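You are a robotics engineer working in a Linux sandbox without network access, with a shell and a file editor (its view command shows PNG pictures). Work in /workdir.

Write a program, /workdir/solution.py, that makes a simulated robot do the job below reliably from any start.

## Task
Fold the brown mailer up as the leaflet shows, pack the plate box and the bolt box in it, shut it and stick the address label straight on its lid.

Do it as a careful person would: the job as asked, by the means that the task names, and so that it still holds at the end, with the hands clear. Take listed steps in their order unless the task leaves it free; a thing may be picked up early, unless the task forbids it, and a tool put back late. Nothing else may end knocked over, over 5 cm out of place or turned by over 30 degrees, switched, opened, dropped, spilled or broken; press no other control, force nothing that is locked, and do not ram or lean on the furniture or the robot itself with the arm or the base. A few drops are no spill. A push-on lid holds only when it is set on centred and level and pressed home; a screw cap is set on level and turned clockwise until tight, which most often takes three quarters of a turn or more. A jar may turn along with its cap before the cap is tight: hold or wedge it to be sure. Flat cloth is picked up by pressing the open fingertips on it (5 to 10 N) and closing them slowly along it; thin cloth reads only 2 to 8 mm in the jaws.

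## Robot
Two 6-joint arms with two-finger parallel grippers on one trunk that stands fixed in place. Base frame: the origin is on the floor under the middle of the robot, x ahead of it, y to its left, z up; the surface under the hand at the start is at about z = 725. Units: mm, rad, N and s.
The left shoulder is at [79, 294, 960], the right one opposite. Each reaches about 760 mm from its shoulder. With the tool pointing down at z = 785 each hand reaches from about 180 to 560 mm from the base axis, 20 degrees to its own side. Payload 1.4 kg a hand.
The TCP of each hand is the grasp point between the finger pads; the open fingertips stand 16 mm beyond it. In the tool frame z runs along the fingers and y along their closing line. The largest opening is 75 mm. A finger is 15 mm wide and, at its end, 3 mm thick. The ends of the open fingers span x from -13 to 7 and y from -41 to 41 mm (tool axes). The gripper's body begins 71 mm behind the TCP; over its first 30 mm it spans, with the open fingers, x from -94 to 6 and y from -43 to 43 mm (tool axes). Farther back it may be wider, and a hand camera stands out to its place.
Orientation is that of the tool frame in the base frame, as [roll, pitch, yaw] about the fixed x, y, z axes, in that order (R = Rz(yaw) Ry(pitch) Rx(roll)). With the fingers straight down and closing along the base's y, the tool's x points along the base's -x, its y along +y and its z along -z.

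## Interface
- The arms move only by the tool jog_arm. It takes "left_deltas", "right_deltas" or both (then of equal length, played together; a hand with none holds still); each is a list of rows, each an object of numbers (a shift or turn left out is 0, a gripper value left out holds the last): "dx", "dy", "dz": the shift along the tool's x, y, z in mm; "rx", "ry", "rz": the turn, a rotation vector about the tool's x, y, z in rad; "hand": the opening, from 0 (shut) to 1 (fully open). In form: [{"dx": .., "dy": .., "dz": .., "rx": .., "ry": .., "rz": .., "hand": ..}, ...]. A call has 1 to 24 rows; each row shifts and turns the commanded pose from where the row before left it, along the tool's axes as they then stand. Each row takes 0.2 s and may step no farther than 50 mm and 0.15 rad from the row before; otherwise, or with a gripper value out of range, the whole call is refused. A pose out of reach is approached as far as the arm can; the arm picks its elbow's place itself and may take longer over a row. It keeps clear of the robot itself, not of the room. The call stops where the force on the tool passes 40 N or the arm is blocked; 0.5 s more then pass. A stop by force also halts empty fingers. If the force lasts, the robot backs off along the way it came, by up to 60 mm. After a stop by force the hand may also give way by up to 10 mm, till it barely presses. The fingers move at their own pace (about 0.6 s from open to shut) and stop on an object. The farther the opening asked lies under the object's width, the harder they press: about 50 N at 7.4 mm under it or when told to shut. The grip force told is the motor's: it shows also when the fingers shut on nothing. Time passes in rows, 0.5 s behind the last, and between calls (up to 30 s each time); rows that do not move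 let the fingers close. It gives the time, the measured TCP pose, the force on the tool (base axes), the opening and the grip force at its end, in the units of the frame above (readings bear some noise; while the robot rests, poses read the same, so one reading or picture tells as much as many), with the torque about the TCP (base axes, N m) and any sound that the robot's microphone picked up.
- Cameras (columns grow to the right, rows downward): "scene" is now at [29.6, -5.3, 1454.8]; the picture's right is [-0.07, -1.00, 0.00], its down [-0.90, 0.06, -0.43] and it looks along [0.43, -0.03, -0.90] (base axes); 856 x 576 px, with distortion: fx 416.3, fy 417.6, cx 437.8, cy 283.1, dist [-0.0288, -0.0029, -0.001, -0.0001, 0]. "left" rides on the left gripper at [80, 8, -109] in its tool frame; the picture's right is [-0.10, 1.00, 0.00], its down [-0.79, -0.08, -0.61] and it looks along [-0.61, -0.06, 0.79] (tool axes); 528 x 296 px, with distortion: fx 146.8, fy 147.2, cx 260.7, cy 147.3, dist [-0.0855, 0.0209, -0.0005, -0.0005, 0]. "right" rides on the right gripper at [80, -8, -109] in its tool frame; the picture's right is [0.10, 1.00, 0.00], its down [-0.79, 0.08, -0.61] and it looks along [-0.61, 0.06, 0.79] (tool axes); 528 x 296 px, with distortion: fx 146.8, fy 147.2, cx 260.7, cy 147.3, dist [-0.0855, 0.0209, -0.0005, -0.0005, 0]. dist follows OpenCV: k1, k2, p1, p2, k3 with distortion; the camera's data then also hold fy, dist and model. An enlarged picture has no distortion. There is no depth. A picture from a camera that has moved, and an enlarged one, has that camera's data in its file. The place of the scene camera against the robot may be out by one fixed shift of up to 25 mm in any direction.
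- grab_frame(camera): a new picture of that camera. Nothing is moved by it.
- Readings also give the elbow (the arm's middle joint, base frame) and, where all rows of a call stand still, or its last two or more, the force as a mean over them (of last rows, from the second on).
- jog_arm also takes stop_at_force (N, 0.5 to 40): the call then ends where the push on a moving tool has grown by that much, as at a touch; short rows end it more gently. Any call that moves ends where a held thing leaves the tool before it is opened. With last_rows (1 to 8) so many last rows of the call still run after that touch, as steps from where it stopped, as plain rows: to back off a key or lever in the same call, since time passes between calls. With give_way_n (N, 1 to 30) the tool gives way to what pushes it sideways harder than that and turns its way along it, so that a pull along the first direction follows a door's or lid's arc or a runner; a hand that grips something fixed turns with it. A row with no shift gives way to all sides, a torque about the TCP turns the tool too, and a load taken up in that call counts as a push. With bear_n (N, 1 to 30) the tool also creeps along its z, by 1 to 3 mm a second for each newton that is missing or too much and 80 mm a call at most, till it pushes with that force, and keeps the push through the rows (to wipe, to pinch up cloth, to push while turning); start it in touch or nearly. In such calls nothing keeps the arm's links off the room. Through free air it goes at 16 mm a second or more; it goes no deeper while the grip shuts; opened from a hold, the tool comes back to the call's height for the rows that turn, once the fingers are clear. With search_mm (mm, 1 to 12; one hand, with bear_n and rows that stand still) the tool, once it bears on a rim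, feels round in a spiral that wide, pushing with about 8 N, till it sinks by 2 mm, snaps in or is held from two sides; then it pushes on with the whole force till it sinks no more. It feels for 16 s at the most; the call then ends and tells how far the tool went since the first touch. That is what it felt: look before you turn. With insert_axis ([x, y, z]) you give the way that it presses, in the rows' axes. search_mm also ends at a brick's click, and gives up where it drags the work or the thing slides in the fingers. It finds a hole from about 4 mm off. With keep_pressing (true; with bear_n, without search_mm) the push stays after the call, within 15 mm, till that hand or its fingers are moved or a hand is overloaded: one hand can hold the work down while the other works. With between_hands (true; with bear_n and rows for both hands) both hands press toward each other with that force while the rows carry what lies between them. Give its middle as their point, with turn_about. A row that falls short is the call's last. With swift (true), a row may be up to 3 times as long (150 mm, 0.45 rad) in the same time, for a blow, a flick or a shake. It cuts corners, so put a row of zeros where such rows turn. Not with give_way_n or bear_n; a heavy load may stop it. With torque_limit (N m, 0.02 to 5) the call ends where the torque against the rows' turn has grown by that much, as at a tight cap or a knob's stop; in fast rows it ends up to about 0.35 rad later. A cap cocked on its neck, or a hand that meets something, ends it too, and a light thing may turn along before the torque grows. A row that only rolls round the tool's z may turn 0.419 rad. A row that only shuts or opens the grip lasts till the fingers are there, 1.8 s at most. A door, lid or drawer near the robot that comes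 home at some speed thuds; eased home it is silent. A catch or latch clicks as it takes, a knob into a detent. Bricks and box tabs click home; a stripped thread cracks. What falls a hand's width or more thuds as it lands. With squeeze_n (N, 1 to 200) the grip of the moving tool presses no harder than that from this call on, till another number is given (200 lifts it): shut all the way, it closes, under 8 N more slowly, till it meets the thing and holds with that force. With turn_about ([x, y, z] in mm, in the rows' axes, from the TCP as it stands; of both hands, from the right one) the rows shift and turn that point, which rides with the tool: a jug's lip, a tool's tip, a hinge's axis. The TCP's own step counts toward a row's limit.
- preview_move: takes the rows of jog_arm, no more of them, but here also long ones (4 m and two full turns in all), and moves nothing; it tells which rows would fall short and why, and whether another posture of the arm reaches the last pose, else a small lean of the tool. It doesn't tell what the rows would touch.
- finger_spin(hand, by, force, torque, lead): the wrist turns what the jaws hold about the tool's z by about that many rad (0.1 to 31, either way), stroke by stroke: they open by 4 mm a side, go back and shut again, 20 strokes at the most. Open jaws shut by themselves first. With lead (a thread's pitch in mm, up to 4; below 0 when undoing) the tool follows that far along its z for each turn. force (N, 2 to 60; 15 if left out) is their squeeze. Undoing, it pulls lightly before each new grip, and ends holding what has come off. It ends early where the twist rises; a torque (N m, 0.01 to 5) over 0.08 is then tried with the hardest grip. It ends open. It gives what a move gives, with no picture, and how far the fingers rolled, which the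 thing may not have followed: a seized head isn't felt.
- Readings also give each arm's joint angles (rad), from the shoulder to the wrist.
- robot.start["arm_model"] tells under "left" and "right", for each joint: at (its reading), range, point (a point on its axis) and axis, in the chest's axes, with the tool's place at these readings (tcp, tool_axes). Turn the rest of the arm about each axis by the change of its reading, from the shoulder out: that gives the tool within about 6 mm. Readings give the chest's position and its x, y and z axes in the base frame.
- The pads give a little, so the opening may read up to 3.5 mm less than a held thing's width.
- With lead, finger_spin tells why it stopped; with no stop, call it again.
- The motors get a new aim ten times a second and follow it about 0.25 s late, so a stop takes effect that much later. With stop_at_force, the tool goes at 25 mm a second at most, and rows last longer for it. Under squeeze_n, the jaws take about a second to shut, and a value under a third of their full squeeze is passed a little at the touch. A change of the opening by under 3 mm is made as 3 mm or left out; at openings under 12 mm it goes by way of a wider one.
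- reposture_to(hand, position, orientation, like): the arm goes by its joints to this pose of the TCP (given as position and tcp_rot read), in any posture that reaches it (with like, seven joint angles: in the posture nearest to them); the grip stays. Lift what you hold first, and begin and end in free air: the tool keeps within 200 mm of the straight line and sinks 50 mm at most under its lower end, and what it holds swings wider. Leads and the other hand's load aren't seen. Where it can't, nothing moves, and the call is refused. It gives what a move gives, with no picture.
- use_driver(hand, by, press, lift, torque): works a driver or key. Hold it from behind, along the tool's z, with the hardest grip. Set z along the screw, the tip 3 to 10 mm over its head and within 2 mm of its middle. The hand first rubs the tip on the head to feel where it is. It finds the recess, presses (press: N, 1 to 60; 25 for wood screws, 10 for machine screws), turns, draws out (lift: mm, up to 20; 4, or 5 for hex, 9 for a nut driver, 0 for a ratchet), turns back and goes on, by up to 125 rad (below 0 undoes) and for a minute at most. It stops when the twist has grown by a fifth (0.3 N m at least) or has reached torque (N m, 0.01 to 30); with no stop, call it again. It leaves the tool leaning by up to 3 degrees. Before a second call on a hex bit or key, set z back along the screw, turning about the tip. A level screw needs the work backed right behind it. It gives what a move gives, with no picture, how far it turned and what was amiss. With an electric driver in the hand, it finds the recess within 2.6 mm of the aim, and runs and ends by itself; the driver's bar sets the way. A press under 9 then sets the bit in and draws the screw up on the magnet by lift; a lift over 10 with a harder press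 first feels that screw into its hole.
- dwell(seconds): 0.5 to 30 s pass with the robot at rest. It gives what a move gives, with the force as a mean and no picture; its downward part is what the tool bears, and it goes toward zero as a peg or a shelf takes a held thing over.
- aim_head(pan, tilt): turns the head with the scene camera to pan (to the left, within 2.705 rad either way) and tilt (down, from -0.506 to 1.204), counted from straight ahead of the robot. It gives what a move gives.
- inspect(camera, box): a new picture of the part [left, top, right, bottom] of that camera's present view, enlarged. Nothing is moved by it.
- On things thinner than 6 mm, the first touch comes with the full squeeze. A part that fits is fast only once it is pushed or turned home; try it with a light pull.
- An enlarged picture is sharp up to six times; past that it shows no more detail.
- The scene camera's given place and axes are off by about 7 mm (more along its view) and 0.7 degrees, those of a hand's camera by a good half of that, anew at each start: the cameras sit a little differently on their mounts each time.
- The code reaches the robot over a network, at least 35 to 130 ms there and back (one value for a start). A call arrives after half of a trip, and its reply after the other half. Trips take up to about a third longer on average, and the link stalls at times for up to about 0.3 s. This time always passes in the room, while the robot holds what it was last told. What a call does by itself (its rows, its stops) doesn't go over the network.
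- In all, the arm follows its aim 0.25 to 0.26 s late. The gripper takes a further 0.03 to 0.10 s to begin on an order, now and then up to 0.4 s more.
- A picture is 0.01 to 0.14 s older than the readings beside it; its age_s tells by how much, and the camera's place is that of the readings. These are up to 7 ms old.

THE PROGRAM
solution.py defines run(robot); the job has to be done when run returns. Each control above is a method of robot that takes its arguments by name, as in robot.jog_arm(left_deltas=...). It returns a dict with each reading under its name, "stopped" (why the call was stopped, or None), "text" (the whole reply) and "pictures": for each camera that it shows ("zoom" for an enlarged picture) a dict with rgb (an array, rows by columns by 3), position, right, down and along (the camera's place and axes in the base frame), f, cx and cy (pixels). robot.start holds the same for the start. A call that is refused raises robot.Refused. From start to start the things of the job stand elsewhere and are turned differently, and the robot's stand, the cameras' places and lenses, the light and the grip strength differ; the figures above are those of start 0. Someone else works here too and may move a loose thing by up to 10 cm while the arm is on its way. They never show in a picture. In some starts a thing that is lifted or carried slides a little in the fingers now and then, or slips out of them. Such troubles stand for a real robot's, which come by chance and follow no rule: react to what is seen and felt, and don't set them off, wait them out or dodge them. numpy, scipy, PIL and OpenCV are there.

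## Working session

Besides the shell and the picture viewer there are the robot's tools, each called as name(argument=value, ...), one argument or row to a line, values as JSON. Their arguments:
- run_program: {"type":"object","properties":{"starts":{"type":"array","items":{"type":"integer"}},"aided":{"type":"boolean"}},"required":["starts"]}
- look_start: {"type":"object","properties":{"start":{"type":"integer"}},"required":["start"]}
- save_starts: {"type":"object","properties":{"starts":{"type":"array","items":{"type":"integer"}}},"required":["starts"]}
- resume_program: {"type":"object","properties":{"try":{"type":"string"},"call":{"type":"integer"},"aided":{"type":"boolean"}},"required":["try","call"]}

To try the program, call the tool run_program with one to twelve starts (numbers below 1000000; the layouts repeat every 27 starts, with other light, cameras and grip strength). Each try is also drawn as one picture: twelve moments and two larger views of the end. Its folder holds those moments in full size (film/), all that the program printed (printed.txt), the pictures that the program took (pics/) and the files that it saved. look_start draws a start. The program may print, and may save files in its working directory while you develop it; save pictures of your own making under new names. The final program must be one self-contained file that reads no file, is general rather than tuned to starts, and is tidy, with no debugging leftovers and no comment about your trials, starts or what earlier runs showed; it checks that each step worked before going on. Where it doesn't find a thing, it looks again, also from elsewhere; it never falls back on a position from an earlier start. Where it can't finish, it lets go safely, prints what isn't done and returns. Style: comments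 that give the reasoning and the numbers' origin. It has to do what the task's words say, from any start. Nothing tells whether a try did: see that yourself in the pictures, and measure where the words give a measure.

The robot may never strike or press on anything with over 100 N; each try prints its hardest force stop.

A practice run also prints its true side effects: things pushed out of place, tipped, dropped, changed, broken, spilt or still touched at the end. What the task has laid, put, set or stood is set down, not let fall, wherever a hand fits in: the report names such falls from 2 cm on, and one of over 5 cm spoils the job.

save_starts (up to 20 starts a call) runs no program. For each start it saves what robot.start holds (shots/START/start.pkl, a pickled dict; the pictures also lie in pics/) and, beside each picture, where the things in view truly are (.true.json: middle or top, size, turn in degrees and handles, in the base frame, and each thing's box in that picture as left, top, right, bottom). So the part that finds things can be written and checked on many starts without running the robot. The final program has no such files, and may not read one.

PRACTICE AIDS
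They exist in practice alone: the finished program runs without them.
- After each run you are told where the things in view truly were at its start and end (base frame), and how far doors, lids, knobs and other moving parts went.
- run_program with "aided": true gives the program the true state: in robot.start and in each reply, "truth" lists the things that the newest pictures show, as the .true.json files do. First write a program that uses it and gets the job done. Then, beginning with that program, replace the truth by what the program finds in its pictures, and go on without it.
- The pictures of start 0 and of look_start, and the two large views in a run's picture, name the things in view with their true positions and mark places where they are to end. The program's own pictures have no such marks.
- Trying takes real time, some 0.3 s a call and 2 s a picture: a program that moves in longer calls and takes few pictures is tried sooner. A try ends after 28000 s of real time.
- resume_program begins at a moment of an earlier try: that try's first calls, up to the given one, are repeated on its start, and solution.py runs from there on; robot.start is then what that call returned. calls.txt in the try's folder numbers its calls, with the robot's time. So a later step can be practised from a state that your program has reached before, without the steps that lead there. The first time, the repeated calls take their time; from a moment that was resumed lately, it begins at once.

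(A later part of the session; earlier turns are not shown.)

run_program(
  starts=[141,143,156,160,161,144,148,139],
  aided=true,
)

```text
start 141: the program ran to its end; ended at 1861 s after 914 calls; force stops 1, the hardest at 40 N; side effects: none; picture: runs/139_start141/film.png
truly, at the start (base frame, mm): brown mailer middle [524.0, 84.0, 726.0], turned 95.0 degrees; plate box middle [353.0, 425.0, 735.0], turned -121.0 degrees; brown mailer inside top [520.0, 83.0, 728.0], turned 95.0 degrees; bolt box middle [498.0, 382.0, 734.0], turned -112.0 degrees; address label middle [314.0, -279.0, 800.0], turned -70.0 degrees; brown mailer right lid wing middle [328.0, 186.0, 726.0], turned to 0.0 degrees (shut 90.0, open 0.0); brown mailer right back ear middle [420.0, 207.0, 726.0], turned to 0.0 degrees (shut 90.0, open 0.0); label feeder middle [357.0, -263.0, 762.0], turned -70.0 degrees; brown mailer right inner wall middle [504.0, 292.0, 726.0], turned to 0.0 degrees (shut 90.0, open 0.0); brown mailer right wall top middle [507.0, 258.0, 726.0], turned to 0.0 degrees (shut 90.0, open 0.0); brown mailer right outer wall middle [511.0, 223.0, 726.0], turned to 0.0 degrees (shut 90.0, open 0.0); brown mailer lid middle [340.0, 66.0, 726.0], turned to -0.0 degrees (shut 90.0, open 0.0); brown mailer back wall middle [431.0, 75.0, 726.0], turned to -0.0 degrees (shut 90.0, open 0.0); brown mailer tuck flap middle [253.0, 58.0, 726.0], turned to -0.0 degrees (shut 90.0, open 0.0); brown mailer right front ear middle [603.0, 224.0, 726.0], turned to -0.0 degrees (shut 90.0, open 0.0); brown mailer left lid wing middle [351.0, -54.0, 726.0], turned to 0.0 degrees (shut 90.0, open 0.0)
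truly, at the end (base frame, mm): brown mailer middle [463.0, 26.0, 726.0], turned -74.0 degrees; address label middle [465.0, 19.0, 789.0], turned -76.0 degrees; label feeder middle [356.0, -263.0, 762.0], turned -71.0 degrees; brown mailer left wall top middle [433.0, 127.0, 790.0], turned to 84.7 degrees (shut 90.0, open 0.0); brown mailer left outer wall middle [432.0, 130.0, 758.0], turned to 89.6 degrees (shut 90.0, open 0.0); brown mailer left front ear middle [400.0, 117.0, 757.0], turned to 89.5 degrees (shut 90.0, open 0.0); brown mailer left inner wall middle [434.0, 124.0, 759.0], turned to 94.6 degrees (shut 90.0, open 0.0); brown mailer left lid wing middle [436.0, 120.0, 764.0], turned to 89.1 degrees (shut 90.0, open 0.0); brown mailer right front ear middle [460.0, -84.0, 757.0], turned to 89.5 degrees (shut 90.0, open 0.0); brown mailer right wall top middle [493.0, -75.0, 790.0], turned to 89.0 degrees (shut 90.0, open 0.0); brown mailer right outer wall middle [494.0, -78.0, 758.0], turned to 89.6 degrees (shut 90.0, open 0.0); brown mailer right inner wall middle [492.0, -71.0, 759.0], turned to 90.4 degrees (shut 90.0, open 0.0); brown mailer right lid wing middle [491.0, -67.0, 764.0], turned to 89.1 degrees (shut 90.0, open 0.0); brown mailer lid middle [463.0, 26.0, 787.0], turned to 91.0 degrees (shut 90.0, open 0.0)
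truly, parts that move: brown mailer right lid wing turns from 90 (shut) to 0 (open) degrees: 0 at the start, -9.7 to 145.3 on the way, 89.1 at the end; brown mailer right back ear turns from 90 (shut) to 0 (open) degrees: 0 at the start, -3.1 to 158.5 on the way, 89.6 at the end; brown mailer right inner wall turns from 90 (shut) to 0 (open) degrees: 0 at the start, 0 to 130.9 on the way, 90.4 at the end; brown mailer right wall top turns from 90 (shut) to 0 (open) degrees: 0 at the start, -0.6 to 91.5 on the way, 89 at the end; brown mailer right outer wall turns from 90 (shut) to 0 (open) degrees: 0 at the start, 0 to 90.5 on the way, 89.6 at the end; brown mailer lid turns from 90 (shut) to 0 (open) degrees: -0 at the start, -36.5 to 91.2 on the way, 91 at the end; brown mailer back wall turns from 90 (shut) to 0 (open) degrees: -0 at the start, -0 to 91.2 on the way, 91.2 at the end; brown mailer tuck flap turns from 90 (shut) to 0 (open) degrees: -0 at the start, -9.2 to 128.4 on the way, 88.6 at the end

start 143: the program ran to its end; ended at 2034 s after 1138 calls; force stops 0; side effects: none; picture: runs/139_start143/film.png
truly, at the start (base frame, mm): brown mailer middle [397.0, 223.0, 726.0], turned -87.0 degrees; plate box middle [432.0, 550.0, 735.0], turned 31.0 degrees; brown mailer inside top [401.0, 223.0, 728.0], turned -87.0 degrees; bolt box middle [578.0, 480.0, 734.0], turned 174.0 degrees; address label middle [471.0, -168.0, 800.0], turned -114.0 degrees; brown mailer right front ear middle [313.0, 86.0, 726.0], turned to -0.0 degrees (shut 90.0, open 0.0); brown mailer right wall top middle [407.0, 49.0, 726.0], turned to 0.0 degrees (shut 90.0, open 0.0); brown mailer right outer wall middle [405.0, 83.0, 726.0], turned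 to 0.0 degrees (shut 90.0, open 0.0); brown mailer right inner wall middle [409.0, 14.0, 726.0], turned to 0.0 degrees (shut 90.0, open 0.0); brown mailer front wall middle [305.0, 218.0, 726.0], turned to 0.0 degrees (shut 90.0, open 0.0); brown mailer left front ear middle [298.0, 350.0, 726.0], turned to -0.0 degrees (shut 90.0, open 0.0); brown mailer left outer wall middle [390.0, 363.0, 726.0], turned to 0.0 degrees (shut 90.0, open 0.0); brown mailer left wall top middle [388.0, 398.0, 726.0], turned to 0.0 degrees (shut 90.0, open 0.0); brown mailer right back ear middle [496.0, 96.0, 726.0], turned to 0.0 degrees (shut 90.0, open 0.0); brown mailer left inner wall middle [386.0, 432.0, 726.0], turned to 0.0 degrees (shut 90.0, open 0.0); brown mailer left back ear middle [482.0, 360.0, 726.0], turned to 0.0 degrees (shut 90.0, open 0.0)
truly, at the end (base frame, mm): brown mailer middle [299.0, 385.0, 726.0], turned 0.0 degrees; plate box middle [283.0, 413.0, 738.0], turned 1.0 degrees; brown mailer inside top [299.0, 389.0, 728.0], turned 0.0 degrees; bolt box middle [314.0, 364.0, 737.0], turned -179.0 degrees; address label middle [471.0, -168.0, 800.0], turned -114.0 degrees; brown mailer tuck flap middle [299.0, 423.0, 915.0], turned to 80.4 degrees (shut 90.0, open 0.0); brown mailer lid middle [299.0, 449.0, 849.0], turned to -1.1 degrees (shut 90.0, open 0.0); brown mailer left lid wing middle [200.0, 426.0, 851.0], turned to 84.9 degrees (shut 90.0, open 0.0); brown mailer right lid wing middle [398.0, 426.0, 851.0], turned to 85.1 degrees (shut 90.0, open 0.0); brown mailer left wall top middle [193.0, 385.0, 789.0], turned to 90.8 degrees (shut 90.0, open 0.0); brown mailer right wall top middle [404.0, 384.0, 789.0], turned to 91.1 degrees (shut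 90.0, open 0.0); brown mailer back wall middle [299.0, 447.0, 758.0], turned to 89.2 degrees (shut 90.0, open 0.0); brown mailer front wall middle [299.0, 323.0, 758.0], turned to 90.4 degrees (shut 90.0, open 0.0); brown mailer left inner wall middle [197.0, 385.0, 758.0], turned to 88.6 degrees (shut 90.0, open 0.0); brown mailer left outer wall middle [190.0, 385.0, 758.0], turned to 89.6 degrees (shut 90.0, open 0.0); brown mailer right inner wall middle [400.0, 384.0, 758.0], turned to 88.3 degrees (shut 90.0, open 0.0)
truly, parts that move: brown mailer right front ear turns from 90 (shut) to 0 (open) degrees: -0 at the start, -0.3 to 157.9 on the way, 89.5 at the end; brown mailer right wall top turns from 90 (shut) to 0 (open) degrees: 0 at the start, -0.4 to 93.3 on the way, 91.1 at the end; brown mailer right outer wall turns from 90 (shut) to 0 (open) degrees: 0 at the start, -0.4 to 90.5 on the way, 89.6 at the end; brown mailer right inner wall turns from 90 (shut) to 0 (open) degrees: 0 at the start, 0 to 108 on the way, 88.3 at the end; brown mailer front wall turns from 90 (shut) to 0 (open) degrees: 0 at the start, 0 to 133.1 on the way, 90.4 at the end; brown mailer left front ear turns from 90 (shut) to 0 (open) degrees: -0 at the start, -0.3 to 155.6 on the way, 89.5 at the end; brown mailer left outer wall turns from 90 (shut) to 0 (open) degrees: 0 at the start, -0.1 to 93.4 on the way, 89.6 at the end; brown mailer left wall top turns from 90 (shut) to 0 (open) degrees: 0 at the start, -0.1 to 94.5 on the way, 90.8 at the end
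t at 1801 s: the mailer is out of reach
Backing out at 1801 s: the mailer is out of reach
Backing out at 1801 s: the mailer is out of reach
Backing out at 1801 s: the mailer is out of reach
Backing out at 1801 s: the mailer is out of reach
Backing out at 1801 s: the mailer is out of reach
Backing out at 1801 s: the mailer is out of reach
Backing out at 1801 s: the mailer is out of reach
Backing out at 1801 s: the mailer is out of reach
Backing out at 1801 s: the mailer is out of reach
Backing out at 1801 s: the mailer is out of reach
Backing out at 1801 s: there is no room
Backing out at 1801 s: the mailer is out of reach
Backing out at 1801 s: the mailer is out of reach
Backing out at 1801 s: the mailer is out of reach
Backing out at 1801 s: the mailer is out of reach
Backing out at 1801 s: the mailer is out of reach
Backing out at 1801 s: the mailer is out of reach
Backing out at 1801 s: the mailer is out of reach
Backing out at 1801 s: the mailer is out of reach
Backing out at 1801 s: the mailer is out of reach
Backing out at 1801 s: the mailer is out of reach
Backing out at 1801 s: the mailer is out of reach
Backing out at 1801 s: the mailer is out of reach
Backing out at 1801 s: there is no room
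Backing out at 1801 s: the mailer is out of reach
Backing out at 1801 s: the mailer is out of reach
Backing out at 1801 s: the mailer is out of reach
Backing out at 1801 s: the mailer is out of reach
Backing out at 1801 s: the mailer is out of reach
Backing out at 1801 s: the mailer is out of reach
Backing out at 1801 s: the mailer is out of reach
Backing out at 1801 s: the mailer is out of reach
Backing out at 1801 s: the mailer is out of reach
Backing out at 1801 s: the mailer is out of reach
Backing out at 1801 s: the mailer is out of reach
Backing out at 1801 s: the mailer is out of reach
Backing out at 1801 s: there is no room
Backing out at 1801 s: the mailer is out of reach
Backing out at 1801 s: the mailer is out of reach
Backing out at 1801 s: the mailer is out of reach
Backing out at 1801 s: the mailer is out of reach
Backing out at 1801 s: the mailer is out of reach
Backing out at 1801 s: the mailer is out of reach
Backing out at 1801 s: the mailer is out of reach
Backing out at 1801 s: the mailer is out of reach
Backing out at 1801 s: the mailer is out of reach
Backing out at 1801 s: the mailer is out of reach
Backing out at 1801 s: the mailer is out of reach
Backing out at 1801 s: the mailer is out of reach
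Backing out at 1801 s: there is no room

start 156: the program ran to its end; ended at 1837 s after 932 calls; force stops 1, the hardest at 40 N; side effects: none; picture: runs/139_start156/film.png
truly, at the start (base frame, mm): brown mailer middle [487.0, 141.0, 726.0], turned -35.0 degrees; plate box middle [323.0, 417.0, 735.0], turned 173.0 degrees; brown mailer inside top [489.0, 145.0, 728.0], turned -35.0 degrees; bolt box middle [526.0, 478.0, 734.0], turned -39.0 degrees; address label middle [489.0, -246.0, 800.0], turned -127.0 degrees; brown mailer left lid wing middle [493.0, 362.0, 726.0], turned to 0.0 degrees (shut 90.0, open 0.0); brown mailer left back ear middle [430.0, 292.0, 726.0], turned to 0.0 degrees (shut 90.0, open 0.0); brown mailer left inner wall middle [315.0, 260.0, 726.0], turned to 0.0 degrees (shut 90.0, open 0.0); brown mailer left front ear middle [326.0, 141.0, 726.0], turned to -0.0 degrees (shut 90.0, open 0.0); brown mailer left wall top middle [343.0, 241.0, 726.0], turned to 0.0 degrees (shut 90.0, open 0.0); brown mailer front wall middle [434.0, 65.0, 726.0], turned to 0.0 degrees (shut 90.0, open 0.0); brown mailer left outer wall middle [372.0, 221.0, 726.0], turned to 0.0 degrees (shut 90.0, open 0.0); brown mailer lid middle [592.0, 293.0, 726.0], turned to -0.0 degrees (shut 90.0, open 0.0); brown mailer back wall middle [540.0, 218.0, 726.0], turned to -0.0 degrees (shut 90.0, open 0.0); brown mailer right front ear middle [544.0, -9.0, 726.0], turned to -0.0 degrees (shut 90.0, open 0.0); brown mailer tuck flap middle [642.0, 365.0, 726.0], turned to -0.0 degrees (shut 90.0, open 0.0)
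truly, at the end (base frame, mm): brown mailer middle [441.0, 79.0, 726.0], turned -70.0 degrees; address label middle [437.0, 78.0, 789.0], turned -72.0 degrees; brown mailer left wall top middle [405.0, 178.0, 790.0], turned to 89.7 degrees (shut 90.0, open 0.0); brown mailer left outer wall middle [404.0, 181.0, 758.0], turned to 89.6 degrees (shut 90.0, open 0.0); brown mailer left front ear middle [373.0, 166.0, 757.0], turned to 89.5 degrees (shut 90.0, open 0.0); brown mailer left lid wing middle [408.0, 171.0, 764.0], turned to 89.1 degrees (shut 90.0, open 0.0); brown mailer left inner wall middle [406.0, 174.0, 759.0], turned to 89.7 degrees (shut 90.0, open 0.0); label feeder middle [525.0, -274.0, 762.0], turned -127.0 degrees; brown mailer lid middle [442.0, 79.0, 787.0], turned to 91.0 degrees (shut 90.0, open 0.0); brown mailer front wall middle [383.0, 58.0, 758.0], turned to 89.2 degrees (shut 90.0, open 0.0); brown mailer tuck flap middle [386.0, 59.0, 757.0], turned to 88.6 degrees (shut 90.0, open 0.0); brown mailer back wall middle [498.0, 100.0, 758.0], turned to 91.2 degrees (shut 90.0, open 0.0); brown mailer right front ear middle [445.0, -32.0, 757.0], turned to 89.5 degrees (shut 90.0, open 0.0)
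truly, parts that move: brown mailer left lid wing turns from 90 (shut) to 0 (open) degrees: 0 at the start, -12.2 to 145.2 on the way, 89.1 at the end; brown mailer left back ear turns from 90 (shut) to 0 (open) degrees: 0 at the start, -1.8 to 156.4 on the way, 89.6 at the end; brown mailer left inner wall turns from 90 (shut) to 0 (open) degrees: 0 at the start, 0 to 122.7 on the way, 89.7 at the end; brown mailer left front ear turns from 90 (shut) to 0 (open) degrees: -0 at the start, -0.9 to 157 on the way, 89.5 at the end; brown mailer left wall top turns from 90 (shut) to 0 (open) degrees: 0 at the start, -0.2 to 91.8 on the way, 89.7 at the end; brown mailer front wall turns from 90 (shut) to 0 (open) degrees: 0 at the start, -0.1 to 134.4 on the way, 89.2 at the end; brown mailer left outer wall turns from 90 (shut) to 0 (open) degrees: 0 at the start, -0.1 to 93.5 on the way, 89.6 at the end; brown mailer lid turns from 90 (shut) to 0 (open) degrees: -0 at the start, -37.9 to 91 on the way, 91 at the end
Backing out at 928 s: left hand out of reach, approached as far as the arm can: row 4

start 160: the program ran to its end; ended at 1915 s after 946 calls; force stops 0; side effects: none; picture: runs/139_start160/film.png
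truly, at the start (base frame, mm): brown mailer middle [445.0, 136.0, 726.0], turned -92.0 degrees; plate box middle [441.0, 571.0, 735.0], turned -131.0 degrees; brown mailer inside top [449.0, 136.0, 728.0], turned -92.0 degrees; bolt box middle [590.0, 327.0, 734.0], turned -3.0 degrees; address label middle [565.0, -279.0, 800.0], turned -70.0 degrees; brown mailer left front ear middle [358.0, 272.0, 726.0], turned to -0.0 degrees (shut 90.0, open 0.0); brown mailer right front ear middle [348.0, 7.0, 726.0], turned to -0.0 degrees (shut 90.0, open 0.0); brown mailer left outer wall middle [450.0, 276.0, 726.0], turned to 0.0 degrees (shut 90.0, open 0.0); brown mailer left wall top middle [451.0, 311.0, 726.0], turned to 0.0 degrees (shut 90.0, open 0.0); brown mailer left inner wall middle [452.0, 345.0, 726.0], turned to 0.0 degrees (shut 90.0, open 0.0); brown mailer front wall middle [352.0, 139.0, 726.0], turned to 0.0 degrees (shut 90.0, open 0.0); brown mailer right wall top middle [438.0, -39.0, 726.0], turned to 0.0 degrees (shut 90.0, open 0.0); brown mailer right outer wall middle [439.0, -4.0, 726.0], turned to 0.0 degrees (shut 90.0, open 0.0); brown mailer right inner wall middle [437.0, -73.0, 726.0], turned to 0.0 degrees (shut 90.0, open 0.0); brown mailer left back ear middle [541.0, 265.0, 726.0], turned to 0.0 degrees (shut 90.0, open 0.0); brown mailer right back ear middle [531.0, 0.0, 726.0], turned to 0.0 degrees (shut 90.0, open 0.0)
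truly, at the end (base frame, mm): brown mailer middle [441.0, 2.0, 726.0], turned -75.0 degrees; address label middle [434.0, -2.0, 789.0], turned -77.0 degrees; brown mailer left wall top middle [414.0, 103.0, 790.0], turned to 90.0 degrees (shut 90.0, open 0.0); brown mailer left outer wall middle [413.0, 107.0, 758.0], turned to 89.6 degrees (shut 90.0, open 0.0); brown mailer left front ear middle [381.0, 94.0, 757.0], turned to 89.5 degrees (shut 90.0, open 0.0); brown mailer left inner wall middle [415.0, 100.0, 758.0], turned to 89.4 degrees (shut 90.0, open 0.0); brown mailer right front ear middle [434.0, -109.0, 757.0], turned to 89.5 degrees (shut 90.0, open 0.0); brown mailer left lid wing middle [416.0, 96.0, 764.0], turned to 89.1 degrees (shut 90.0, open 0.0); brown mailer right wall top middle [467.0, -100.0, 789.0], turned to 90.9 degrees (shut 90.0, open 0.0); brown mailer right outer wall middle [468.0, -103.0, 758.0], turned to 89.6 degrees (shut 90.0, open 0.0); label feeder middle [607.0, -263.0, 762.0], turned -70.0 degrees; brown mailer right lid wing middle [466.0, -93.0, 764.0], turned to 89.0 degrees (shut 90.0, open 0.0); brown mailer right inner wall middle [467.0, -96.0, 758.0], turned to 88.4 degrees (shut 90.0, open 0.0); brown mailer front wall middle [381.0, -14.0, 758.0], turned to 89.2 degrees (shut 90.0, open 0.0); brown mailer tuck flap middle [384.0, -13.0, 757.0], turned to 88.6 degrees (shut 90.0, open 0.0)
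truly, parts that move: brown mailer left front ear turns from 90 (shut) to 0 (open) degrees: -0 at the start, -0.8 to 155.2 on the way, 89.5 at the end; brown mailer right front ear turns from 90 (shut) to 0 (open) degrees: -0 at the start, -0.7 to 156.4 on the way, 89.5 at the end; brown mailer left outer wall turns from 90 (shut) to 0 (open) degrees: 0 at the start, 0 to 93.3 on the way, 89.6 at the end; brown mailer left wall top turns from 90 (shut) to 0 (open) degrees: 0 at the start, -0.4 to 93.6 on the way, 90 at the end; brown mailer left inner wall turns from 90 (shut) to 0 (open) degrees: 0 at the start, 0 to 121.6 on the way, 89.4 at the end; brown mailer front wall turns from 90 (shut) to 0 (open) degrees: 0 at the start, 0 to 134.3 on the way, 89.2 at the end; brown mailer right wall top turns from 90 (shut) to 0 (open) degrees: 0 at the start, -0.2 to 98.4 on the way, 90.9 at the end; brown mailer right outer wall turns from 90 (shut) to 0 (open) degrees: 0 at the start, -0.1 to 90.5 on the way, 89.6 at the end

start 161: the program ran to its end; ended at 1857 s after 930 calls; force stops 0; side effects: none; picture: runs/139_start161/film.png
truly, at the start (base frame, mm): brown mailer middle [352.0, 109.0, 726.0], turned -55.0 degrees; plate box middle [269.0, 583.0, 735.0], turned 71.0 degrees; brown mailer inside top [355.0, 111.0, 728.0], turned -55.0 degrees; bolt box middle [511.0, 440.0, 734.0], turned -35.0 degrees; address label middle [458.0, -201.0, 800.0], turned -88.0 degrees; label feeder middle [504.0, -200.0, 762.0], turned -88.0 degrees; brown mailer left back ear middle [351.0, 270.0, 726.0], turned to 0.0 degrees (shut 90.0, open 0.0); brown mailer left inner wall middle [231.0, 280.0, 726.0], turned to 0.0 degrees (shut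 90.0, open 0.0); brown mailer left lid wing middle [434.0, 315.0, 726.0], turned to 0.0 degrees (shut 90.0, open 0.0); brown mailer left wall top middle [251.0, 252.0, 726.0], turned to 0.0 degrees (shut 90.0, open 0.0); brown mailer left outer wall middle [271.0, 223.0, 726.0], turned to 0.0 degrees (shut 90.0, open 0.0); brown mailer left front ear middle [201.0, 164.0, 726.0], turned to -0.0 degrees (shut 90.0, open 0.0); brown mailer lid middle [503.0, 216.0, 726.0], turned to -0.0 degrees (shut 90.0, open 0.0); brown mailer back wall middle [428.0, 163.0, 726.0], turned to -0.0 degrees (shut 90.0, open 0.0); brown mailer right inner wall middle [473.0, -62.0, 726.0], turned to 0.0 degrees (shut 90.0, open 0.0); brown mailer right front ear middle [354.0, -52.0, 726.0], turned to -0.0 degrees (shut 90.0, open 0.0)
truly, at the end (base frame, mm): brown mailer middle [475.0, 128.0, 726.0], turned -68.0 degrees; address label middle [475.0, 124.0, 789.0], turned -71.0 degrees; brown mailer left wall top middle [435.0, 226.0, 790.0], turned to 89.4 degrees (shut 90.0, open 0.0); brown mailer left front ear middle [403.0, 213.0, 757.0], turned to 89.5 degrees (shut 90.0, open 0.0); brown mailer left outer wall middle [434.0, 229.0, 758.0], turned to 89.6 degrees (shut 90.0, open 0.0); brown mailer left lid wing middle [439.0, 219.0, 764.0], turned to 89.1 degrees (shut 90.0, open 0.0); brown mailer left inner wall middle [437.0, 222.0, 759.0], turned to 90.0 degrees (shut 90.0, open 0.0); label feeder middle [504.0, -200.0, 762.0], turned -88.0 degrees; brown mailer lid middle [475.0, 129.0, 787.0], turned to 91.0 degrees (shut 90.0, open 0.0); brown mailer front wall middle [417.0, 105.0, 758.0], turned to 89.2 degrees (shut 90.0, open 0.0); brown mailer tuck flap middle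 [420.0, 106.0, 757.0], turned to 88.6 degrees (shut 90.0, open 0.0); brown mailer back wall middle [531.0, 151.0, 758.0], turned to 91.2 degrees (shut 90.0, open 0.0)
truly, parts that move: brown mailer left back ear turns from 90 (shut) to 0 (open) degrees: 0 at the start, -4.6 to 158 on the way, 89.6 at the end; brown mailer left inner wall turns from 90 (shut) to 0 (open) degrees: 0 at the start, 0 to 121.5 on the way, 90 at the end; brown mailer left lid wing turns from 90 (shut) to 0 (open) degrees: 0 at the start, 0 to 145.7 on the way, 89.1 at the end; brown mailer left wall top turns from 90 (shut) to 0 (open) degrees: 0 at the start, -0.1 to 92 on the way, 89.4 at the end; brown mailer left outer wall turns from 90 (shut) to 0 (open) degrees: 0 at the start, -0.1 to 93.5 on the way, 89.6 at the end; brown mailer left front ear turns from 90 (shut) to 0 (open) degrees: -0 at the start, -0.4 to 160.4 on the way, 89.5 at the end; brown mailer lid turns from 90 (shut) to 0 (open) degrees: -0 at the start, -37.2 to 91 on the way, 91 at the end; brown mailer back wall turns from 90 (shut) to 0 (open) degrees: -0 at the start, -0 to 91.2 on the way, 91.2 at the end

start 144: the program ran to its end; ended at 2333 s after 1185 calls; force stops 0; side effects: none; picture: runs/139_start144/film.png
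truly, at the start (base frame, mm): brown mailer middle [490.0, -145.0, 726.0], turned 79.0 degrees; plate box middle [397.0, 202.0, 735.0], turned 1.0 degrees; brown mailer inside top [486.0, -144.0, 728.0], turned 79.0 degrees; bolt box middle [305.0, 345.0, 734.0], turned 97.0 degrees; address label middle [347.0, -464.0, 800.0], turned -77.0 degrees; brown mailer right lid wing middle [331.0, 10.0, 726.0], turned to 0.0 degrees (shut 90.0, open 0.0); brown mailer tuck flap middle [223.0, -92.0, 726.0], turned to -0.0 degrees (shut 90.0, open 0.0); brown mailer left lid wing middle [284.0, -227.0, 726.0], turned to 0.0 degrees (shut 90.0, open 0.0); brown mailer lid middle [309.0, -109.0, 726.0], turned to -0.0 degrees (shut 90.0, open 0.0); brown mailer left back ear middle [374.0, -257.0, 726.0], turned to 0.0 degrees (shut 90.0, open 0.0); brown mailer right back ear middle [425.0, 3.0, 726.0], turned to 0.0 degrees (shut 90.0, open 0.0); brown mailer back wall middle [398.0, -126.0, 726.0], turned to -0.0 degrees (shut 90.0, open 0.0); brown mailer left outer wall middle [463.0, -282.0, 726.0], turned to 0.0 degrees (shut 90.0, open 0.0); brown mailer left wall top middle [456.0, -316.0, 726.0], turned to 0.0 degrees (shut 90.0, open 0.0); brown mailer left inner wall middle [449.0, -350.0, 726.0], turned to 0.0 degrees (shut 90.0, open 0.0); brown mailer right outer wall middle [517.0, -7.0, 726.0], turned to 0.0 degrees (shut 90.0, open 0.0)
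truly, at the end (base frame, mm): brown mailer middle [401.0, 73.0, 726.0], turned -66.0 degrees; plate box middle [431.0, 95.0, 738.0], turned -66.0 degrees; brown mailer inside top [404.0, 74.0, 728.0], turned -66.0 degrees; bolt box middle [392.0, 48.0, 737.0], turned -65.0 degrees; address label middle [347.0, -464.0, 800.0], turned -78.0 degrees; label feeder middle [391.0, -455.0, 762.0], turned -78.0 degrees; brown mailer left wall top middle [358.0, 169.0, 790.0], turned to 89.3 degrees (shut 90.0, open 0.0); brown mailer left outer wall middle [357.0, 172.0, 758.0], turned to 89.6 degrees (shut 90.0, open 0.0); brown mailer left lid wing middle [362.0, 162.0, 764.0], turned to 89.1 degrees (shut 90.0, open 0.0); brown mailer left inner wall middle [360.0, 165.0, 759.0], turned to 90.1 degrees (shut 90.0, open 0.0); brown mailer left front ear middle [327.0, 155.0, 757.0], turned to 89.5 degrees (shut 90.0, open 0.0); brown mailer lid middle [401.0, 73.0, 787.0], turned to 91.1 degrees (shut 90.0, open 0.0); brown mailer back wall middle [456.0, 97.0, 758.0], turned to 91.1 degrees (shut 90.0, open 0.0); brown mailer tuck flap middle [347.0, 49.0, 757.0], turned to 88.5 degrees (shut 90.0, open 0.0); brown mailer front wall middle [344.0, 48.0, 758.0], turned to 89.3 degrees (shut 90.0, open 0.0); brown mailer right front ear middle [412.0, -37.0, 757.0], turned to 89.5 degrees (shut 90.0, open 0.0)
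truly, parts that move: brown mailer right lid wing turns from 90 (shut) to 0 (open) degrees: 0 at the start, -9.6 to 145.8 on the way, 89 at the end; brown mailer tuck flap turns from 90 (shut) to 0 (open) degrees: -0 at the start, -9.4 to 136.5 on the way, 88.5 at the end; brown mailer left lid wing turns from 90 (shut) to 0 (open) degrees: 0 at the start, -9.3 to 146.2 on the way, 89.1 at the end; brown mailer lid turns from 90 (shut) to 0 (open) degrees: -0 at the start, -41.7 to 91.1 on the way, 91.1 at the end; brown mailer left back ear turns from 90 (shut) to 0 (open) degrees: 0 at the start, -4.4 to 155.7 on the way, 89.6 at the end; brown mailer right back ear turns from 90 (shut) to 0 (open) degrees: 0 at the start, -4.4 to 154.7 on the way, 89.5 at the end; brown mailer back wall turns from 90 (shut) to 0 (open) degrees: -0 at the start, -0.1 to 91.2 on the way, 91.1 at the end; brown mailer left outer wall turns from 90 (shut) to 0 (open) degrees: 0 at the start, -0.2 to 93 on the way, 89.6 at the end
t at 2209 s: the mailer is out of reach
Backing out at 2209 s: the mailer is out of reach
Backing out at 2209 s: the mailer is out of reach
Backing out at 2209 s: the mailer is out of reach
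Backing out at 2209 s: the mailer is out of reach
Backing out at 2209 s: the mailer is out of reach
Backing out at 2209 s: the mailer is out of reach
Backing out at 2209 s: the mailer is out of reach
Backing out at 2209 s: the mailer is out of reach
Backing out at 2209 s: the mailer is out of reach
Backing out at 2209 s: the mailer is out of reach
Backing out at 2209 s: there is no room
Backing out at 2209 s: the mailer is out of reach
Backing out at 2209 s: the mailer is out of reach
Backing out at 2209 s: the mailer is out of reach
Backing out at 2209 s: the mailer is out of reach
Backing out at 2209 s: the mailer is out of reach
Backing out at 2209 s: the mailer is out of reach
Backing out at 2209 s: the mailer is out of reach
Backing out at 2209 s: the mailer is out of reach
Backing out at 2209 s: the mailer is out of reach
Backing out at 2209 s: the mailer is out of reach
Backing out at 2209 s: the mailer is out of reach
Backing out at 2209 s: the mailer is out of reach
Backing out at 2209 s: there is no room
Backing out at 2209 s: the mailer is out of reach
Backing out at 2209 s: the mailer is out of reach
Backing out at 2209 s: the mailer is out of reach
Backing out at 2209 s: the mailer is out of reach
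Backing out at 2209 s: the mailer is out of reach
Backing out at 2209 s: the mailer is out of reach
Backing out at 2209 s: the mailer is out of reach
Backing out at 2209 s: the mailer is out of reach
Backing out at 2209 s: the mailer is out of reach
Backing out at 2209 s: the mailer is out of reach
Backing out at 2209 s: the mailer is out of reach
Backing out at 2209 s: the mailer is out of reach
Backing out at 2209 s: there is no room
Backing out at 2209 s: the mailer is out of reach
Backing out at 2209 s: the mailer is out of reach
Backing out at 2209 s: the mailer is out of reach
Backing out at 2209 s: the mailer is out of reach
Backing out at 2209 s: the mailer is out of reach
Backing out at 2209 s: the mailer is out of reach
Backing out at 2209 s: the mailer is out of reach
Backing out at 2209 s: the mailer is out of reach
Backing out at 2209 s: the mailer is out of reach
Backing out at 2209 s: the mailer is out of reach
Backing out at 2209 s: the mailer is out of reach
Backing out at 2209 s: the mailer is out of reach
Backing out at 2209 s: there is no room

start 148: the program ran to its end; ended at 2100 s after 1069 calls; force stops 1, the hardest at 40 N; side effects: none; picture: runs/139_start148/film.png
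truly, at the start (base frame, mm): brown mailer middle [486.0, 255.0, 726.0], turned -89.0 degrees; plate box middle [299.0, 599.0, 735.0], turned -98.0 degrees; brown mailer inside top [490.0, 255.0, 728.0], turned -89.0 degrees; bolt box middle [518.0, 574.0, 734.0], turned 122.0 degrees; address label middle [423.0, -187.0, 800.0], turned -53.0 degrees; brown mailer left front ear middle [392.0, 386.0, 726.0], turned to -0.0 degrees (shut 90.0, open 0.0); brown mailer left wall top middle [483.0, 430.0, 726.0], turned to 0.0 degrees (shut 90.0, open 0.0); brown mailer left inner wall middle [482.0, 464.0, 726.0], turned to 0.0 degrees (shut 90.0, open 0.0); brown mailer left outer wall middle [483.0, 395.0, 726.0], turned to 0.0 degrees (shut 90.0, open 0.0); brown mailer right front ear middle [397.0, 121.0, 726.0], turned to -0.0 degrees (shut 90.0, open 0.0); brown mailer front wall middle [394.0, 253.0, 726.0], turned to 0.0 degrees (shut 90.0, open 0.0); label feeder middle [460.0, -160.0, 762.0], turned -53.0 degrees; brown mailer right inner wall middle [491.0, 46.0, 726.0], turned to 0.0 degrees (shut 90.0, open 0.0); brown mailer right wall top middle [490.0, 81.0, 726.0], turned to 0.0 degrees (shut 90.0, open 0.0); brown mailer right outer wall middle [489.0, 115.0, 726.0], turned to 0.0 degrees (shut 90.0, open 0.0); brown mailer left back ear middle [575.0, 390.0, 726.0], turned to 0.0 degrees (shut 90.0, open 0.0)
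truly, at the end (base frame, mm): brown mailer middle [464.0, 176.0, 726.0], turned -70.0 degrees; address label middle [460.0, 165.0, 789.0], turned -69.0 degrees; brown mailer left wall top middle [428.0, 274.0, 790.0], turned to 84.5 degrees (shut 90.0, open 0.0); brown mailer left front ear middle [395.0, 262.0, 757.0], turned to 89.5 degrees (shut 90.0, open 0.0); brown mailer left outer wall middle [427.0, 278.0, 758.0], turned to 89.6 degrees (shut 90.0, open 0.0); brown mailer left lid wing middle [431.0, 267.0, 764.0], turned to 89.1 degrees (shut 90.0, open 0.0); brown mailer left inner wall middle [429.0, 271.0, 759.0], turned to 94.8 degrees (shut 90.0, open 0.0); brown mailer lid middle [464.0, 176.0, 787.0], turned to 91.0 degrees (shut 90.0, open 0.0); brown mailer front wall middle [406.0, 154.0, 758.0], turned to 89.2 degrees (shut 90.0, open 0.0); brown mailer tuck flap middle [409.0, 155.0, 757.0], turned to 88.6 degrees (shut 90.0, open 0.0); label feeder middle [459.0, -160.0, 762.0], turned -54.0 degrees; brown mailer back wall middle [521.0, 197.0, 758.0], turned to 91.2 degrees (shut 90.0, open 0.0); brown mailer right wall top middle [501.0, 77.0, 789.0], turned to 91.0 degrees (shut 90.0, open 0.0); brown mailer right lid wing middle [498.0, 85.0, 764.0], turned to 89.1 degrees (shut 90.0, open 0.0); brown mailer right front ear middle [469.0, 65.0, 757.0], turned to 89.5 degrees (shut 90.0, open 0.0); brown mailer right inner wall middle [500.0, 81.0, 758.0], turned to 88.4 degrees (shut 90.0, open 0.0)
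truly, parts that move: brown mailer left front ear turns from 90 (shut) to 0 (open) degrees: -0 at the start, -0.8 to 150.7 on the way, 89.5 at the end; brown mailer left wall top turns from 90 (shut) to 0 (open) degrees: 0 at the start, -0.2 to 88.6 on the way, 84.5 at the end; brown mailer left inner wall turns from 90 (shut) to 0 (open) degrees: 0 at the start, 0 to 122.3 on the way, 94.8 at the end; brown mailer left outer wall turns from 90 (shut) to 0 (open) degrees: 0 at the start, -0.1 to 93 on the way, 89.6 at the end; brown mailer right front ear turns from 90 (shut) to 0 (open) degrees: -0 at the start, -0.8 to 153 on the way, 89.5 at the end; brown mailer front wall turns from 90 (shut) to 0 (open) degrees: 0 at the start, 0 to 134.5 on the way, 89.2 at the end; brown mailer right inner wall turns from 90 (shut) to 0 (open) degrees: 0 at the start, 0 to 102.3 on the way, 88.4 at the end; brown mailer right wall top turns from 90 (shut) to 0 (open) degrees: 0 at the start, -0.2 to 96.5 on the way, 91 at the end
Backing out at 1382 s: stopped in row 6 (left hand): the arm was blocked; the commanded pose is now the measured one
Backing out at 1973 s: the label does not peel

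start 139: the program ran to its end; ended at 1992 s after 1014 calls; force stops 0; side effects: none; picture: runs/139_start139/film.png
truly, at the start (base frame, mm): brown mailer middle [526.0, 241.0, 726.0], turned 155.0 degrees; plate box middle [444.0, 441.0, 735.0], turned 16.0 degrees; brown mailer inside top [524.0, 237.0, 728.0], turned 155.0 degrees; bolt box middle [502.0, 601.0, 734.0], turned 44.0 degrees; address label middle [359.0, -178.0, 800.0], turned -62.0 degrees; brown mailer right lid wing middle [337.0, 125.0, 726.0], turned to 0.0 degrees (shut 90.0, open 0.0); brown mailer tuck flap middle [409.0, -5.0, 726.0], turned to -0.0 degrees (shut 90.0, open 0.0); brown mailer lid middle [447.0, 74.0, 726.0], turned to -0.0 degrees (shut 90.0, open 0.0); label feeder middle [399.0, -157.0, 762.0], turned -62.0 degrees; brown mailer right back ear middle [367.0, 214.0, 726.0], turned to 0.0 degrees (shut 90.0, open 0.0); brown mailer back wall middle [486.0, 156.0, 726.0], turned to -0.0 degrees (shut 90.0, open 0.0); brown mailer left lid wing middle [555.0, 21.0, 726.0], turned to 0.0 degrees (shut 90.0, open 0.0); brown mailer right outer wall middle [399.0, 301.0, 726.0], turned to 0.0 degrees (shut 90.0, open 0.0); brown mailer right wall top middle [368.0, 316.0, 726.0], turned to 0.0 degrees (shut 90.0, open 0.0); brown mailer right inner wall middle [337.0, 330.0, 726.0], turned to 0.0 degrees (shut 90.0, open 0.0); brown mailer left back ear middle [606.0, 101.0, 726.0], turned to 0.0 degrees (shut 90.0, open 0.0)
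truly, at the end (base frame, mm): brown mailer middle [466.0, 118.0, 726.0], turned -67.0 degrees; address label middle [465.0, 113.0, 789.0], turned -70.0 degrees; brown mailer left wall top middle [425.0, 214.0, 790.0], turned to 87.5 degrees (shut 90.0, open 0.0); brown mailer left front ear middle [393.0, 201.0, 757.0], turned to 89.5 degrees (shut 90.0, open 0.0); brown mailer left outer wall middle [424.0, 218.0, 758.0], turned to 89.6 degrees (shut 90.0, open 0.0); brown mailer left lid wing middle [428.0, 207.0, 764.0], turned to 89.1 degrees (shut 90.0, open 0.0); brown mailer left inner wall middle [427.0, 211.0, 759.0], turned to 91.8 degrees (shut 90.0, open 0.0); label feeder middle [399.0, -157.0, 762.0], turned -62.0 degrees; brown mailer lid middle [466.0, 118.0, 787.0], turned to 91.0 degrees (shut 90.0, open 0.0); brown mailer front wall middle [409.0, 93.0, 758.0], turned to 89.2 degrees (shut 90.0, open 0.0); brown mailer tuck flap middle [412.0, 95.0, 757.0], turned to 88.6 degrees (shut 90.0, open 0.0); brown mailer back wall middle [522.0, 141.0, 758.0], turned to 91.2 degrees (shut 90.0, open 0.0)
truly, parts that move: brown mailer right lid wing turns from 90 (shut) to 0 (open) degrees: 0 at the start, -1.9 to 145.7 on the way, 89 at the end; brown mailer tuck flap turns from 90 (shut) to 0 (open) degrees: -0 at the start, -8 to 137.1 on the way, 88.6 at the end; brown mailer lid turns from 90 (shut) to 0 (open) degrees: -0 at the start, -39.4 to 91 on the way, 91 at the end; brown mailer right back ear turns from 90 (shut) to 0 (open) degrees: 0 at the start, -3.9 to 158.8 on the way, 89.5 at the end; brown mailer back wall turns from 90 (shut) to 0 (open) degrees: -0 at the start, -0 to 91.2 on the way, 91.2 at the end; brown mailer left lid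 wing turns from 90 (shut) to 0 (open) degrees: 0 at the start, -9.9 to 144.7 on the way, 89.1 at the end; brown mailer right outer wall turns from 90 (shut) to 0 (open) degrees: 0 at the start, -1 to 90.5 on the way, 89.6 at the end; brown mailer right wall top turns from 90 (shut) to 0 (open) degrees: 0 at the start, -0.2 to 97.9 on the way, 92.6 at the end
Backing out at 1265 s: stopped in row 6 (left hand): the arm was blocked; the commanded pose is now the measured one
```

```bash
cd /workdir; ./S 139 | cut -c1-700; cat tmp/dryout/done; python3 drysum.py
```

```text
139_start139 | B@1236s:stopped in row 6 (left hand): the arm was blocked; the comma ; SNAP 25 1991s done: Lwing=89 back=91 front=89 lid=91 tuck=89 | [466.0, 118.0, 726.0] yaw -67 tilt 0 | addre [ 4 -3 63] -3.0 t2 ; END real 2529s cpu 193s sim 1991s calls 1014
139_start141 | R:531s front wall stand ; SNAP 24 1860s done: Lwing=89 Rwing=89 lid=91 | [463.0, 26.0, 726.0] yaw -74 tilt 0 | addre [ 7 -0 63] -2.0 t2 ; END real 2421s cpu 190s sim 1860s calls 914
139_start143 | R:433s front wall stand ; R:588s front wall stand ; B@1744s:stopped in row 1 (left hand): the held thing left the tool;  ; B@1801s:the mailer is out of reach ; B@1801s:the mailer is out of reach ; B@1801s:the mailer is out of reach ; B@1801s:the mailer is out of reach ; B@1801s:the mailer is out of reach ; B@1801s:the mailer is out of reach ; B@1801s:the mailer is out of reach ; B@1801s:the mailer is out of reach ; B@1801s:the mailer is out of reach ; B@1801s:the mailer is out of reach ; B@1801s:the mailer is out of reach ; B@1801s:the mailer is out of reach ; B@1801s:there is no room ; R:1801s label on the lid ; B@1801s:the mailer is out of reach ; B@1801s:the mailer is out o
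139_start144 | B@469s:left hand out of reach, approached as far as the arm can: ro ; R:753s front wall stand ; B@753s:left hand out of reach, approached as far as the arm can: ro ; B@2180s:the label does not peel ; R:2209s label on the lid ; B@2209s:the mailer is out of reach ; B@2209s:the mailer is out of reach ; B@2209s:the mailer is out of reach ; B@2209s:the mailer is out of reach ; B@2209s:the mailer is out of reach ; B@2209s:the mailer is out of reach ; B@2209s:the mailer is out of reach ; B@2209s:the mailer is out of reach ; B@2209s:the mailer is out of reach ; B@2209s:the mailer is out of reach ; B@2209s:the mailer is out of reach ; B@2209s:the mailer is out of reach ; B@2209s:there 
139_start148 | B@1348s:stopped in row 6 (left hand): the arm was blocked; the comma ; B@1954s:the label does not peel ; R:1980s label on the lid ; SNAP 25 2099s done: Lwing=89 Rwing=89 back=91 front=89 lid=91 tuck=89 | [464.0, 176.0, 726.0] yaw -70 tilt 0 | addre [ 9 -8 63] 1.0 t2 ; END real 2677s cpu 237s sim 2099s calls 1069
139_start156 | R:430s front wall stand ; B@897s:left hand out of reach, approached as far as the arm can: ro ; SNAP 25 1835s done: Lwing=89 back=91 front=89 lid=91 tuck=89 | [441.0, 79.0, 726.0] yaw -70 tilt 0 | addre [-0 -4 63] -2.0 t2 ; END real 2435s cpu 166s sim 1835s calls 932
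139_start160 | R:661s front wall stand ; SNAP 25 1913s done: Lwing=89 Rwing=89 front=89 tuck=89 | [441.0, 2.0, 726.0] yaw -75 tilt 0 | addre [ 2 -8 63] -2.0 t2 ; END real 2459s cpu 189s sim 1913s calls 946
139_start161 | R:451s front wall stand ; SNAP 24 1857s done: Lwing=89 back=91 front=89 lid=91 tuck=89 | [475.0, 128.0, 726.0] yaw -68 tilt 0 | addre [ 4 -1 63] -3.0 t2 ; END real 2454s cpu 220s sim 1857s calls 930
done
0 sl5 pbp:grip0,0,-10 bbp:grip-2,0,-10
1 sl6 fws:route11 bws:route10 pbp:grip0,0,-10 bbp:grip-5,0,-9 N:draw/bolt 2
2 sl7 lsc:route7 lsc:worth12 rsc:route7 fws:route11 bws:route11 bws:worth7 lsw:route9 pbp:grip2,-0,-10 bbp:grip-3,0,-9
3 sl7 lsc:route-49 bws:route7 bws:worth12 pbp:grip0,0,-10 bbp:grip2,-0,-10
4 sl7 :Wtravel lsc:route7 lsc:Wdraw bws:route-2 bws:worth-14 bws:Wtrack pbp:grip0,0,-10 bbp:grip3,-0,-9 rwf:worth-1
5 sl5 pbp:grip2,-0,-10 bbp:grip2,-0,-10
6 sl7 lsc:route7 pbp:grip-2,0,-10 bbp:grip0,0,-10
7 sl2 pbp:grip0,0,-10 bbp:grip-2,0,-10
8 sl5 :Wtravel pbp:grip2,-0,-10 bbp:grip-5,0,-9
9 sl11 lsc:route11 bws:route10 pbp:grip5,-0,-9 bbp:grip0,0,-10
10 sl2 pbp:grip0,0,-10 bbp:grip-2,0,-10
11 sl5 bws:route8 bws:worth11 pbp:grip-2,0,-10 bbp:grip5,-0,-9 N:draw/bolt 2
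12 sl2 lsc:route-1 pbp:grip0,0,-10 bbp:grip0,0,-10
13 sl8 pbp:grip0,0,-10 bbp:grip0,0,-10 N:draw/bolt 1
14 sl5 rsr:Wlatch_side pbp:grip2,-0,-10 bbp:grip2,-0,-10 N:stand/plate3 N:let_go/plate3
15 sl4 bws:route5 bws:worth8 pbp:grip2,-0,-10 bbp:grip0,0,-10 N:stand/feede-2 N:let_go/feede-2
16 sl6 bws:worth12 pbp:grip3,-0,-9 bbp:grip0,0,-10
17 sl4 :Wtravel pbp:grip0,0,-10 bbp:grip5,-0,-9
18 sl7 pbp:grip0,0,-10 bbp:grip-5,0,-9
19 sl3 pbp:grip5,-0,-9 bbp:grip3,-0,-9 N:draw/plate2
20 sl6 pbp:grip0,0,-10 bbp:grip5,-0,-9
21 sl3 pbp:grip-2,0,-10 bbp:grip2,-0,-10
22 sl3 lsc:route8 pbp:grip-2,0,-10 bbp:grip-5,0,-9
23 sl6 pbp:grip0,0,-10 bbp:grip6,-0,-8
24 sl4 :Wtravel pbp:grip0,0,-10 bbp:grip0,0,-10
25 sl5 fws:route9 lfe:Wlet_go pbp:grip-2,0,-10 bbp:grip3,-0,-9
26 sl7 :Wtravel pbp:grip0,0,-10 bbp:grip0,0,-10
```

```bash
cd /workdir; for s in 143 144; do echo "---- $s"; grep -v -E "travel|approach|true/seen" runs/139_start$s/log.txt | awk '/plate box packed/{f=1} f' | cut -c1-210 | uniq | head -64; done
```

```text
---- 143
== 1372s plate box packed
   arranged [411. 211.] -101 worth [ 18.  19.  17.  17. -10.  -2.]
   reset right
   look share 0.82 moved [ 3. -2.] 1.0
   grip plate box score 55 room 26 [ 0.  0. -5.] [  2.  -0. -10.]
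   hover [ 9. 39. -0.] -0.0 share 1.00
   reset left
   held [ 85.  -0. 142.] [ 81.  -1. 125.] [-0.  1. -0.] share 0.97
   look share 0.81 moved [0. 0.] -0.0
   sight plate box scene [442. 214. 738.] 80.6 local [-13.  32.  13.] 1.0
== 1430s bolt box packed
   arrange from [408. 208.] -100 worth [-36. -38. -40. -34. -39. -37.] to [395. 180.] -47 worth 26
   route cost 24 space 54
   look share 0.80 moved [ 0. -0.] -1.1
   arranged [395. 180.] -48 worth [-207.   24. -177.   25. -158.   12.]
   look share 0.79 moved [0. 0.] 0.1
   grip bolt box score 65 room 28 [ 0.  0. -4.] [ 5. -0. -9.]
   hover [36. -1.  0.] -0.5 share 0.97
   held [ 43.   0. 130.] [ 31.  -7. 127.] [ 0. -2. -0.] share 0.90
   look share 0.79 moved [ 0. -0.] 0.1
   sight bolt box scene [393. 155. 737.] -48.1 local [ 16. -18.  12.] 0.2
== 1522s left wing folded in
   arrange from [395. 179.] -48 worth [-320.] to [430. 187.] -66 worth 26
   route cost 8 space 54
   look share 0.81 moved [-4. -6.] 2.2
   arranged [423. 188.] -64 worth [24.]
   look share 0.80 moved [ 0. -0.] -0.1
   look share 0.80 moved [ 0. -0.] 0.1
== 1593s right wing folded in
   arrange from [423. 187.] -64 worth [-320.] to [350.  53.] -79 worth 20
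   route cost 28 space 43
   look share 0.76 moved [-2. -2.] 1.2
   arranged [348.  55.] -78 worth [18.]
   look share 0.76 moved [ 0. -0.] 0.0
   look share 0.78 moved [ 0. -0.] -0.1
   label grips 14:1/15/0 14:1/0/0 14:-1/0/0 13:1/30/0 13:1/-15/0 13:-1/15/0
   arrange from [347.  55.] -78 worth [-97. -97. -97. -97. -97. -97. -97. -97. -97. -97.] to [485. 147.] -66 worth 25
   route cost 32 space 39
   look share 0.84 moved [-4. -5.] 0.8
   arranged [479. 148.] -65 worth [24. 24. 23. 24. 24. 24. 24. 24. 21. 24.]
== 1710s tuck folded
   look share 0.86 moved [ 0. -0.] -0.1
== 1744s lid shut
1766s stopped in row 3 (left hand): the held thing left the tool; the commanded pose is now the measured one
1778s stopped in row 1 (left hand): the held thing left the tool; the commanded pose is now the measured one
   BLOCKED the lid is not shut: stopped in row 1 (left hand): the held thing left the tool; the commanded pose is now the measured one
   reset left
   reset right
   look share 0.00 moved [0. 0.] 0.0
   search 0.17 [329. 486. 725.] -22
   search 0.23 [302. 518. 725.] -170
   search 0.14 [310. 494. 725.] -13
   search 0.18 [317. 488. 725.] -17
   search 0.17 [328. 488. 725.] -22
   search 0.23 [302. 520. 725.] -170
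   search 0.18 [323. 516. 725.] -5
   search 0.30 [313. 516. 725.] -179
   search 0.19 [324. 524. 725.] -6
   search 0.32 [319. 520. 725.] -179
   search 0.20 [325. 529. 725.] -7
   search 0.15 [324. 546. 725.] -180
   search 0.33 [331. 526. 725.] -0
   search 0.14 [336. 511. 725.] -29
   search 0.16 [340. 509. 725.] -28
---- 144
== 1768s plate box packed
   arranged [449.  13.] 266 worth [-61.  24.  -1.  23.  12.  11.]
   look share 0.83 moved [ 8. -3.] 1.8
   grip plate box score 51 room 26 [-10.   0.  -5.] [ 3. -0. -9.]
   hover [-15.  32.  -0.] -0.3 share 1.00
   reset left
   held [-41.  -0. 137.] [-39.  -7. 133.] [ 0.  1. -0.] share 0.87
   look share 0.79 moved [1. 3.] -0.5
   sight plate box scene [480.  10. 738.] 88.4 local [-8. 32. 13.] 1.5
== 1822s bolt box packed
   arrange from [448.   4.] 267 worth [ -98.   -1.  -24.  -67.  -20. -320.] to [430.  -7.] -63 worth 26
   route cost 12 space 60
   look share 0.75 moved [ 0. -1.] -1.1
   arranged [429.  -7.] 296 worth [-215.   25. -194. -184. -185. -320.]
   look share 0.75 moved [0. 0.] 0.1
   grip bolt box score 71 room 26 [ 0.  0. -4.] [ -2.   0. -10.]
   hover [-39.  42.  -0.] -0.4 share 1.00
   held [ 55.  -0. 106.] [ 66.  -4. 128.] [-0.  2.  0.] share 0.83
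   look share 0.78 moved [ 0. -2.] 0.2
   sight bolt box scene [419. -34. 737.] -63.6 local [ 19. -19.  12.] 0.5
== 1910s left wing folded in
   arrange from [428.  -8.] 296 worth [-205.] to [420. 193.] -66 worth 24
   route cost 36 space 60
   look share 0.82 moved [ 5. -2.] -0.7
   arranged [421. 188.] 293 worth [24.]
   look share 0.79 moved [0. 0.] 0.0
   look share 0.79 moved [ 0. -0.] 0.1
== 1986s right wing folded in
   arrange from [421. 187.] 293 worth [-320.] to [350.  67.] -77 worth 18
   route cost 24 space 60
   look share 0.76 moved [-1. -0.] 0.8
   arranged [350.  67.] 284 worth [18.]
   look share 0.78 moved [ 0. -0.] 0.1
   look share 0.79 moved [-0. -0.] -0.1
   label grips 14:-1/-15/180 14:1/15/180 14:-1/0/180 14:1/0/180 13:-1/-30/180 13:-1/15/180
   arrange from [349.  67.] 284 worth [-98. -98. -98. -98. -98. -98. -98. -98. -98. -98.] to [430.  67.] -69 worth 25
   route cost 16 space 60
   look share 0.73 moved [-3. -6.] 1.9
   arranged [423.  68.] 293 worth [ -92.   25.  -18.   22. -123.  -10.   -0. -320.  -97. -219.]
== 2100s tuck folded
   look share 0.76 moved [-0. -1.] -0.2
== 2136s lid shut
   look share 0.67 moved [-5. -9.] 0.3
== 2180s label on the lid
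   label grips 14:-1/-15/180 14:1/15/180 14:-1/0/180 14:1/0/180 13:-1/-30/180 13:-1/15/180
   arranged [413.  68.] 293 worth [-123.   21.  -50.   20. -136.  -42.  -30. -320. -113. -238.]
   grip 1 15 180
   hover [-51.  -5.   6.] -0.0 share 0.98
   peel lag [-4. -2. -9.]
   peel lag [ -5. -13. -19.]
   BLOCKED the label is not on the lid: the label does not peel
   look share 0.69 moved [-0. -0.] 0.0
== 2209s label on the lid RETRY
   label grips 14:-1/-15/180 14:-1/0/180 13:-1/-30/180 13:-1/15/180 11:-1/-45/180 8:1/15/180
   arrange from [412.  68.] 293 worth [-123.  -51. -136.  -42. -320.] to [455.  47.] -63 worth 26
   route cost 8 space 60
   BLOCKED arrange: the mailer is out of reach
   look share 0.65 moved [-0.  0.] -0.0
   arrange from [412.  69.] 293 worth [-123.  -51. -136.  -42. -320.] to [455.  47.] -63 worth 26
   route cost 8 space 60
   BLOCKED arrange: the mailer is out of reach
   look share 0.67 moved [ 0. -0.] 0.0
   arrange from [412.  68.] 293 worth [-123.  -51. -136.  -42. -320.] to [455.  47.] -63 worth 26
   route cost 8 space 60
```

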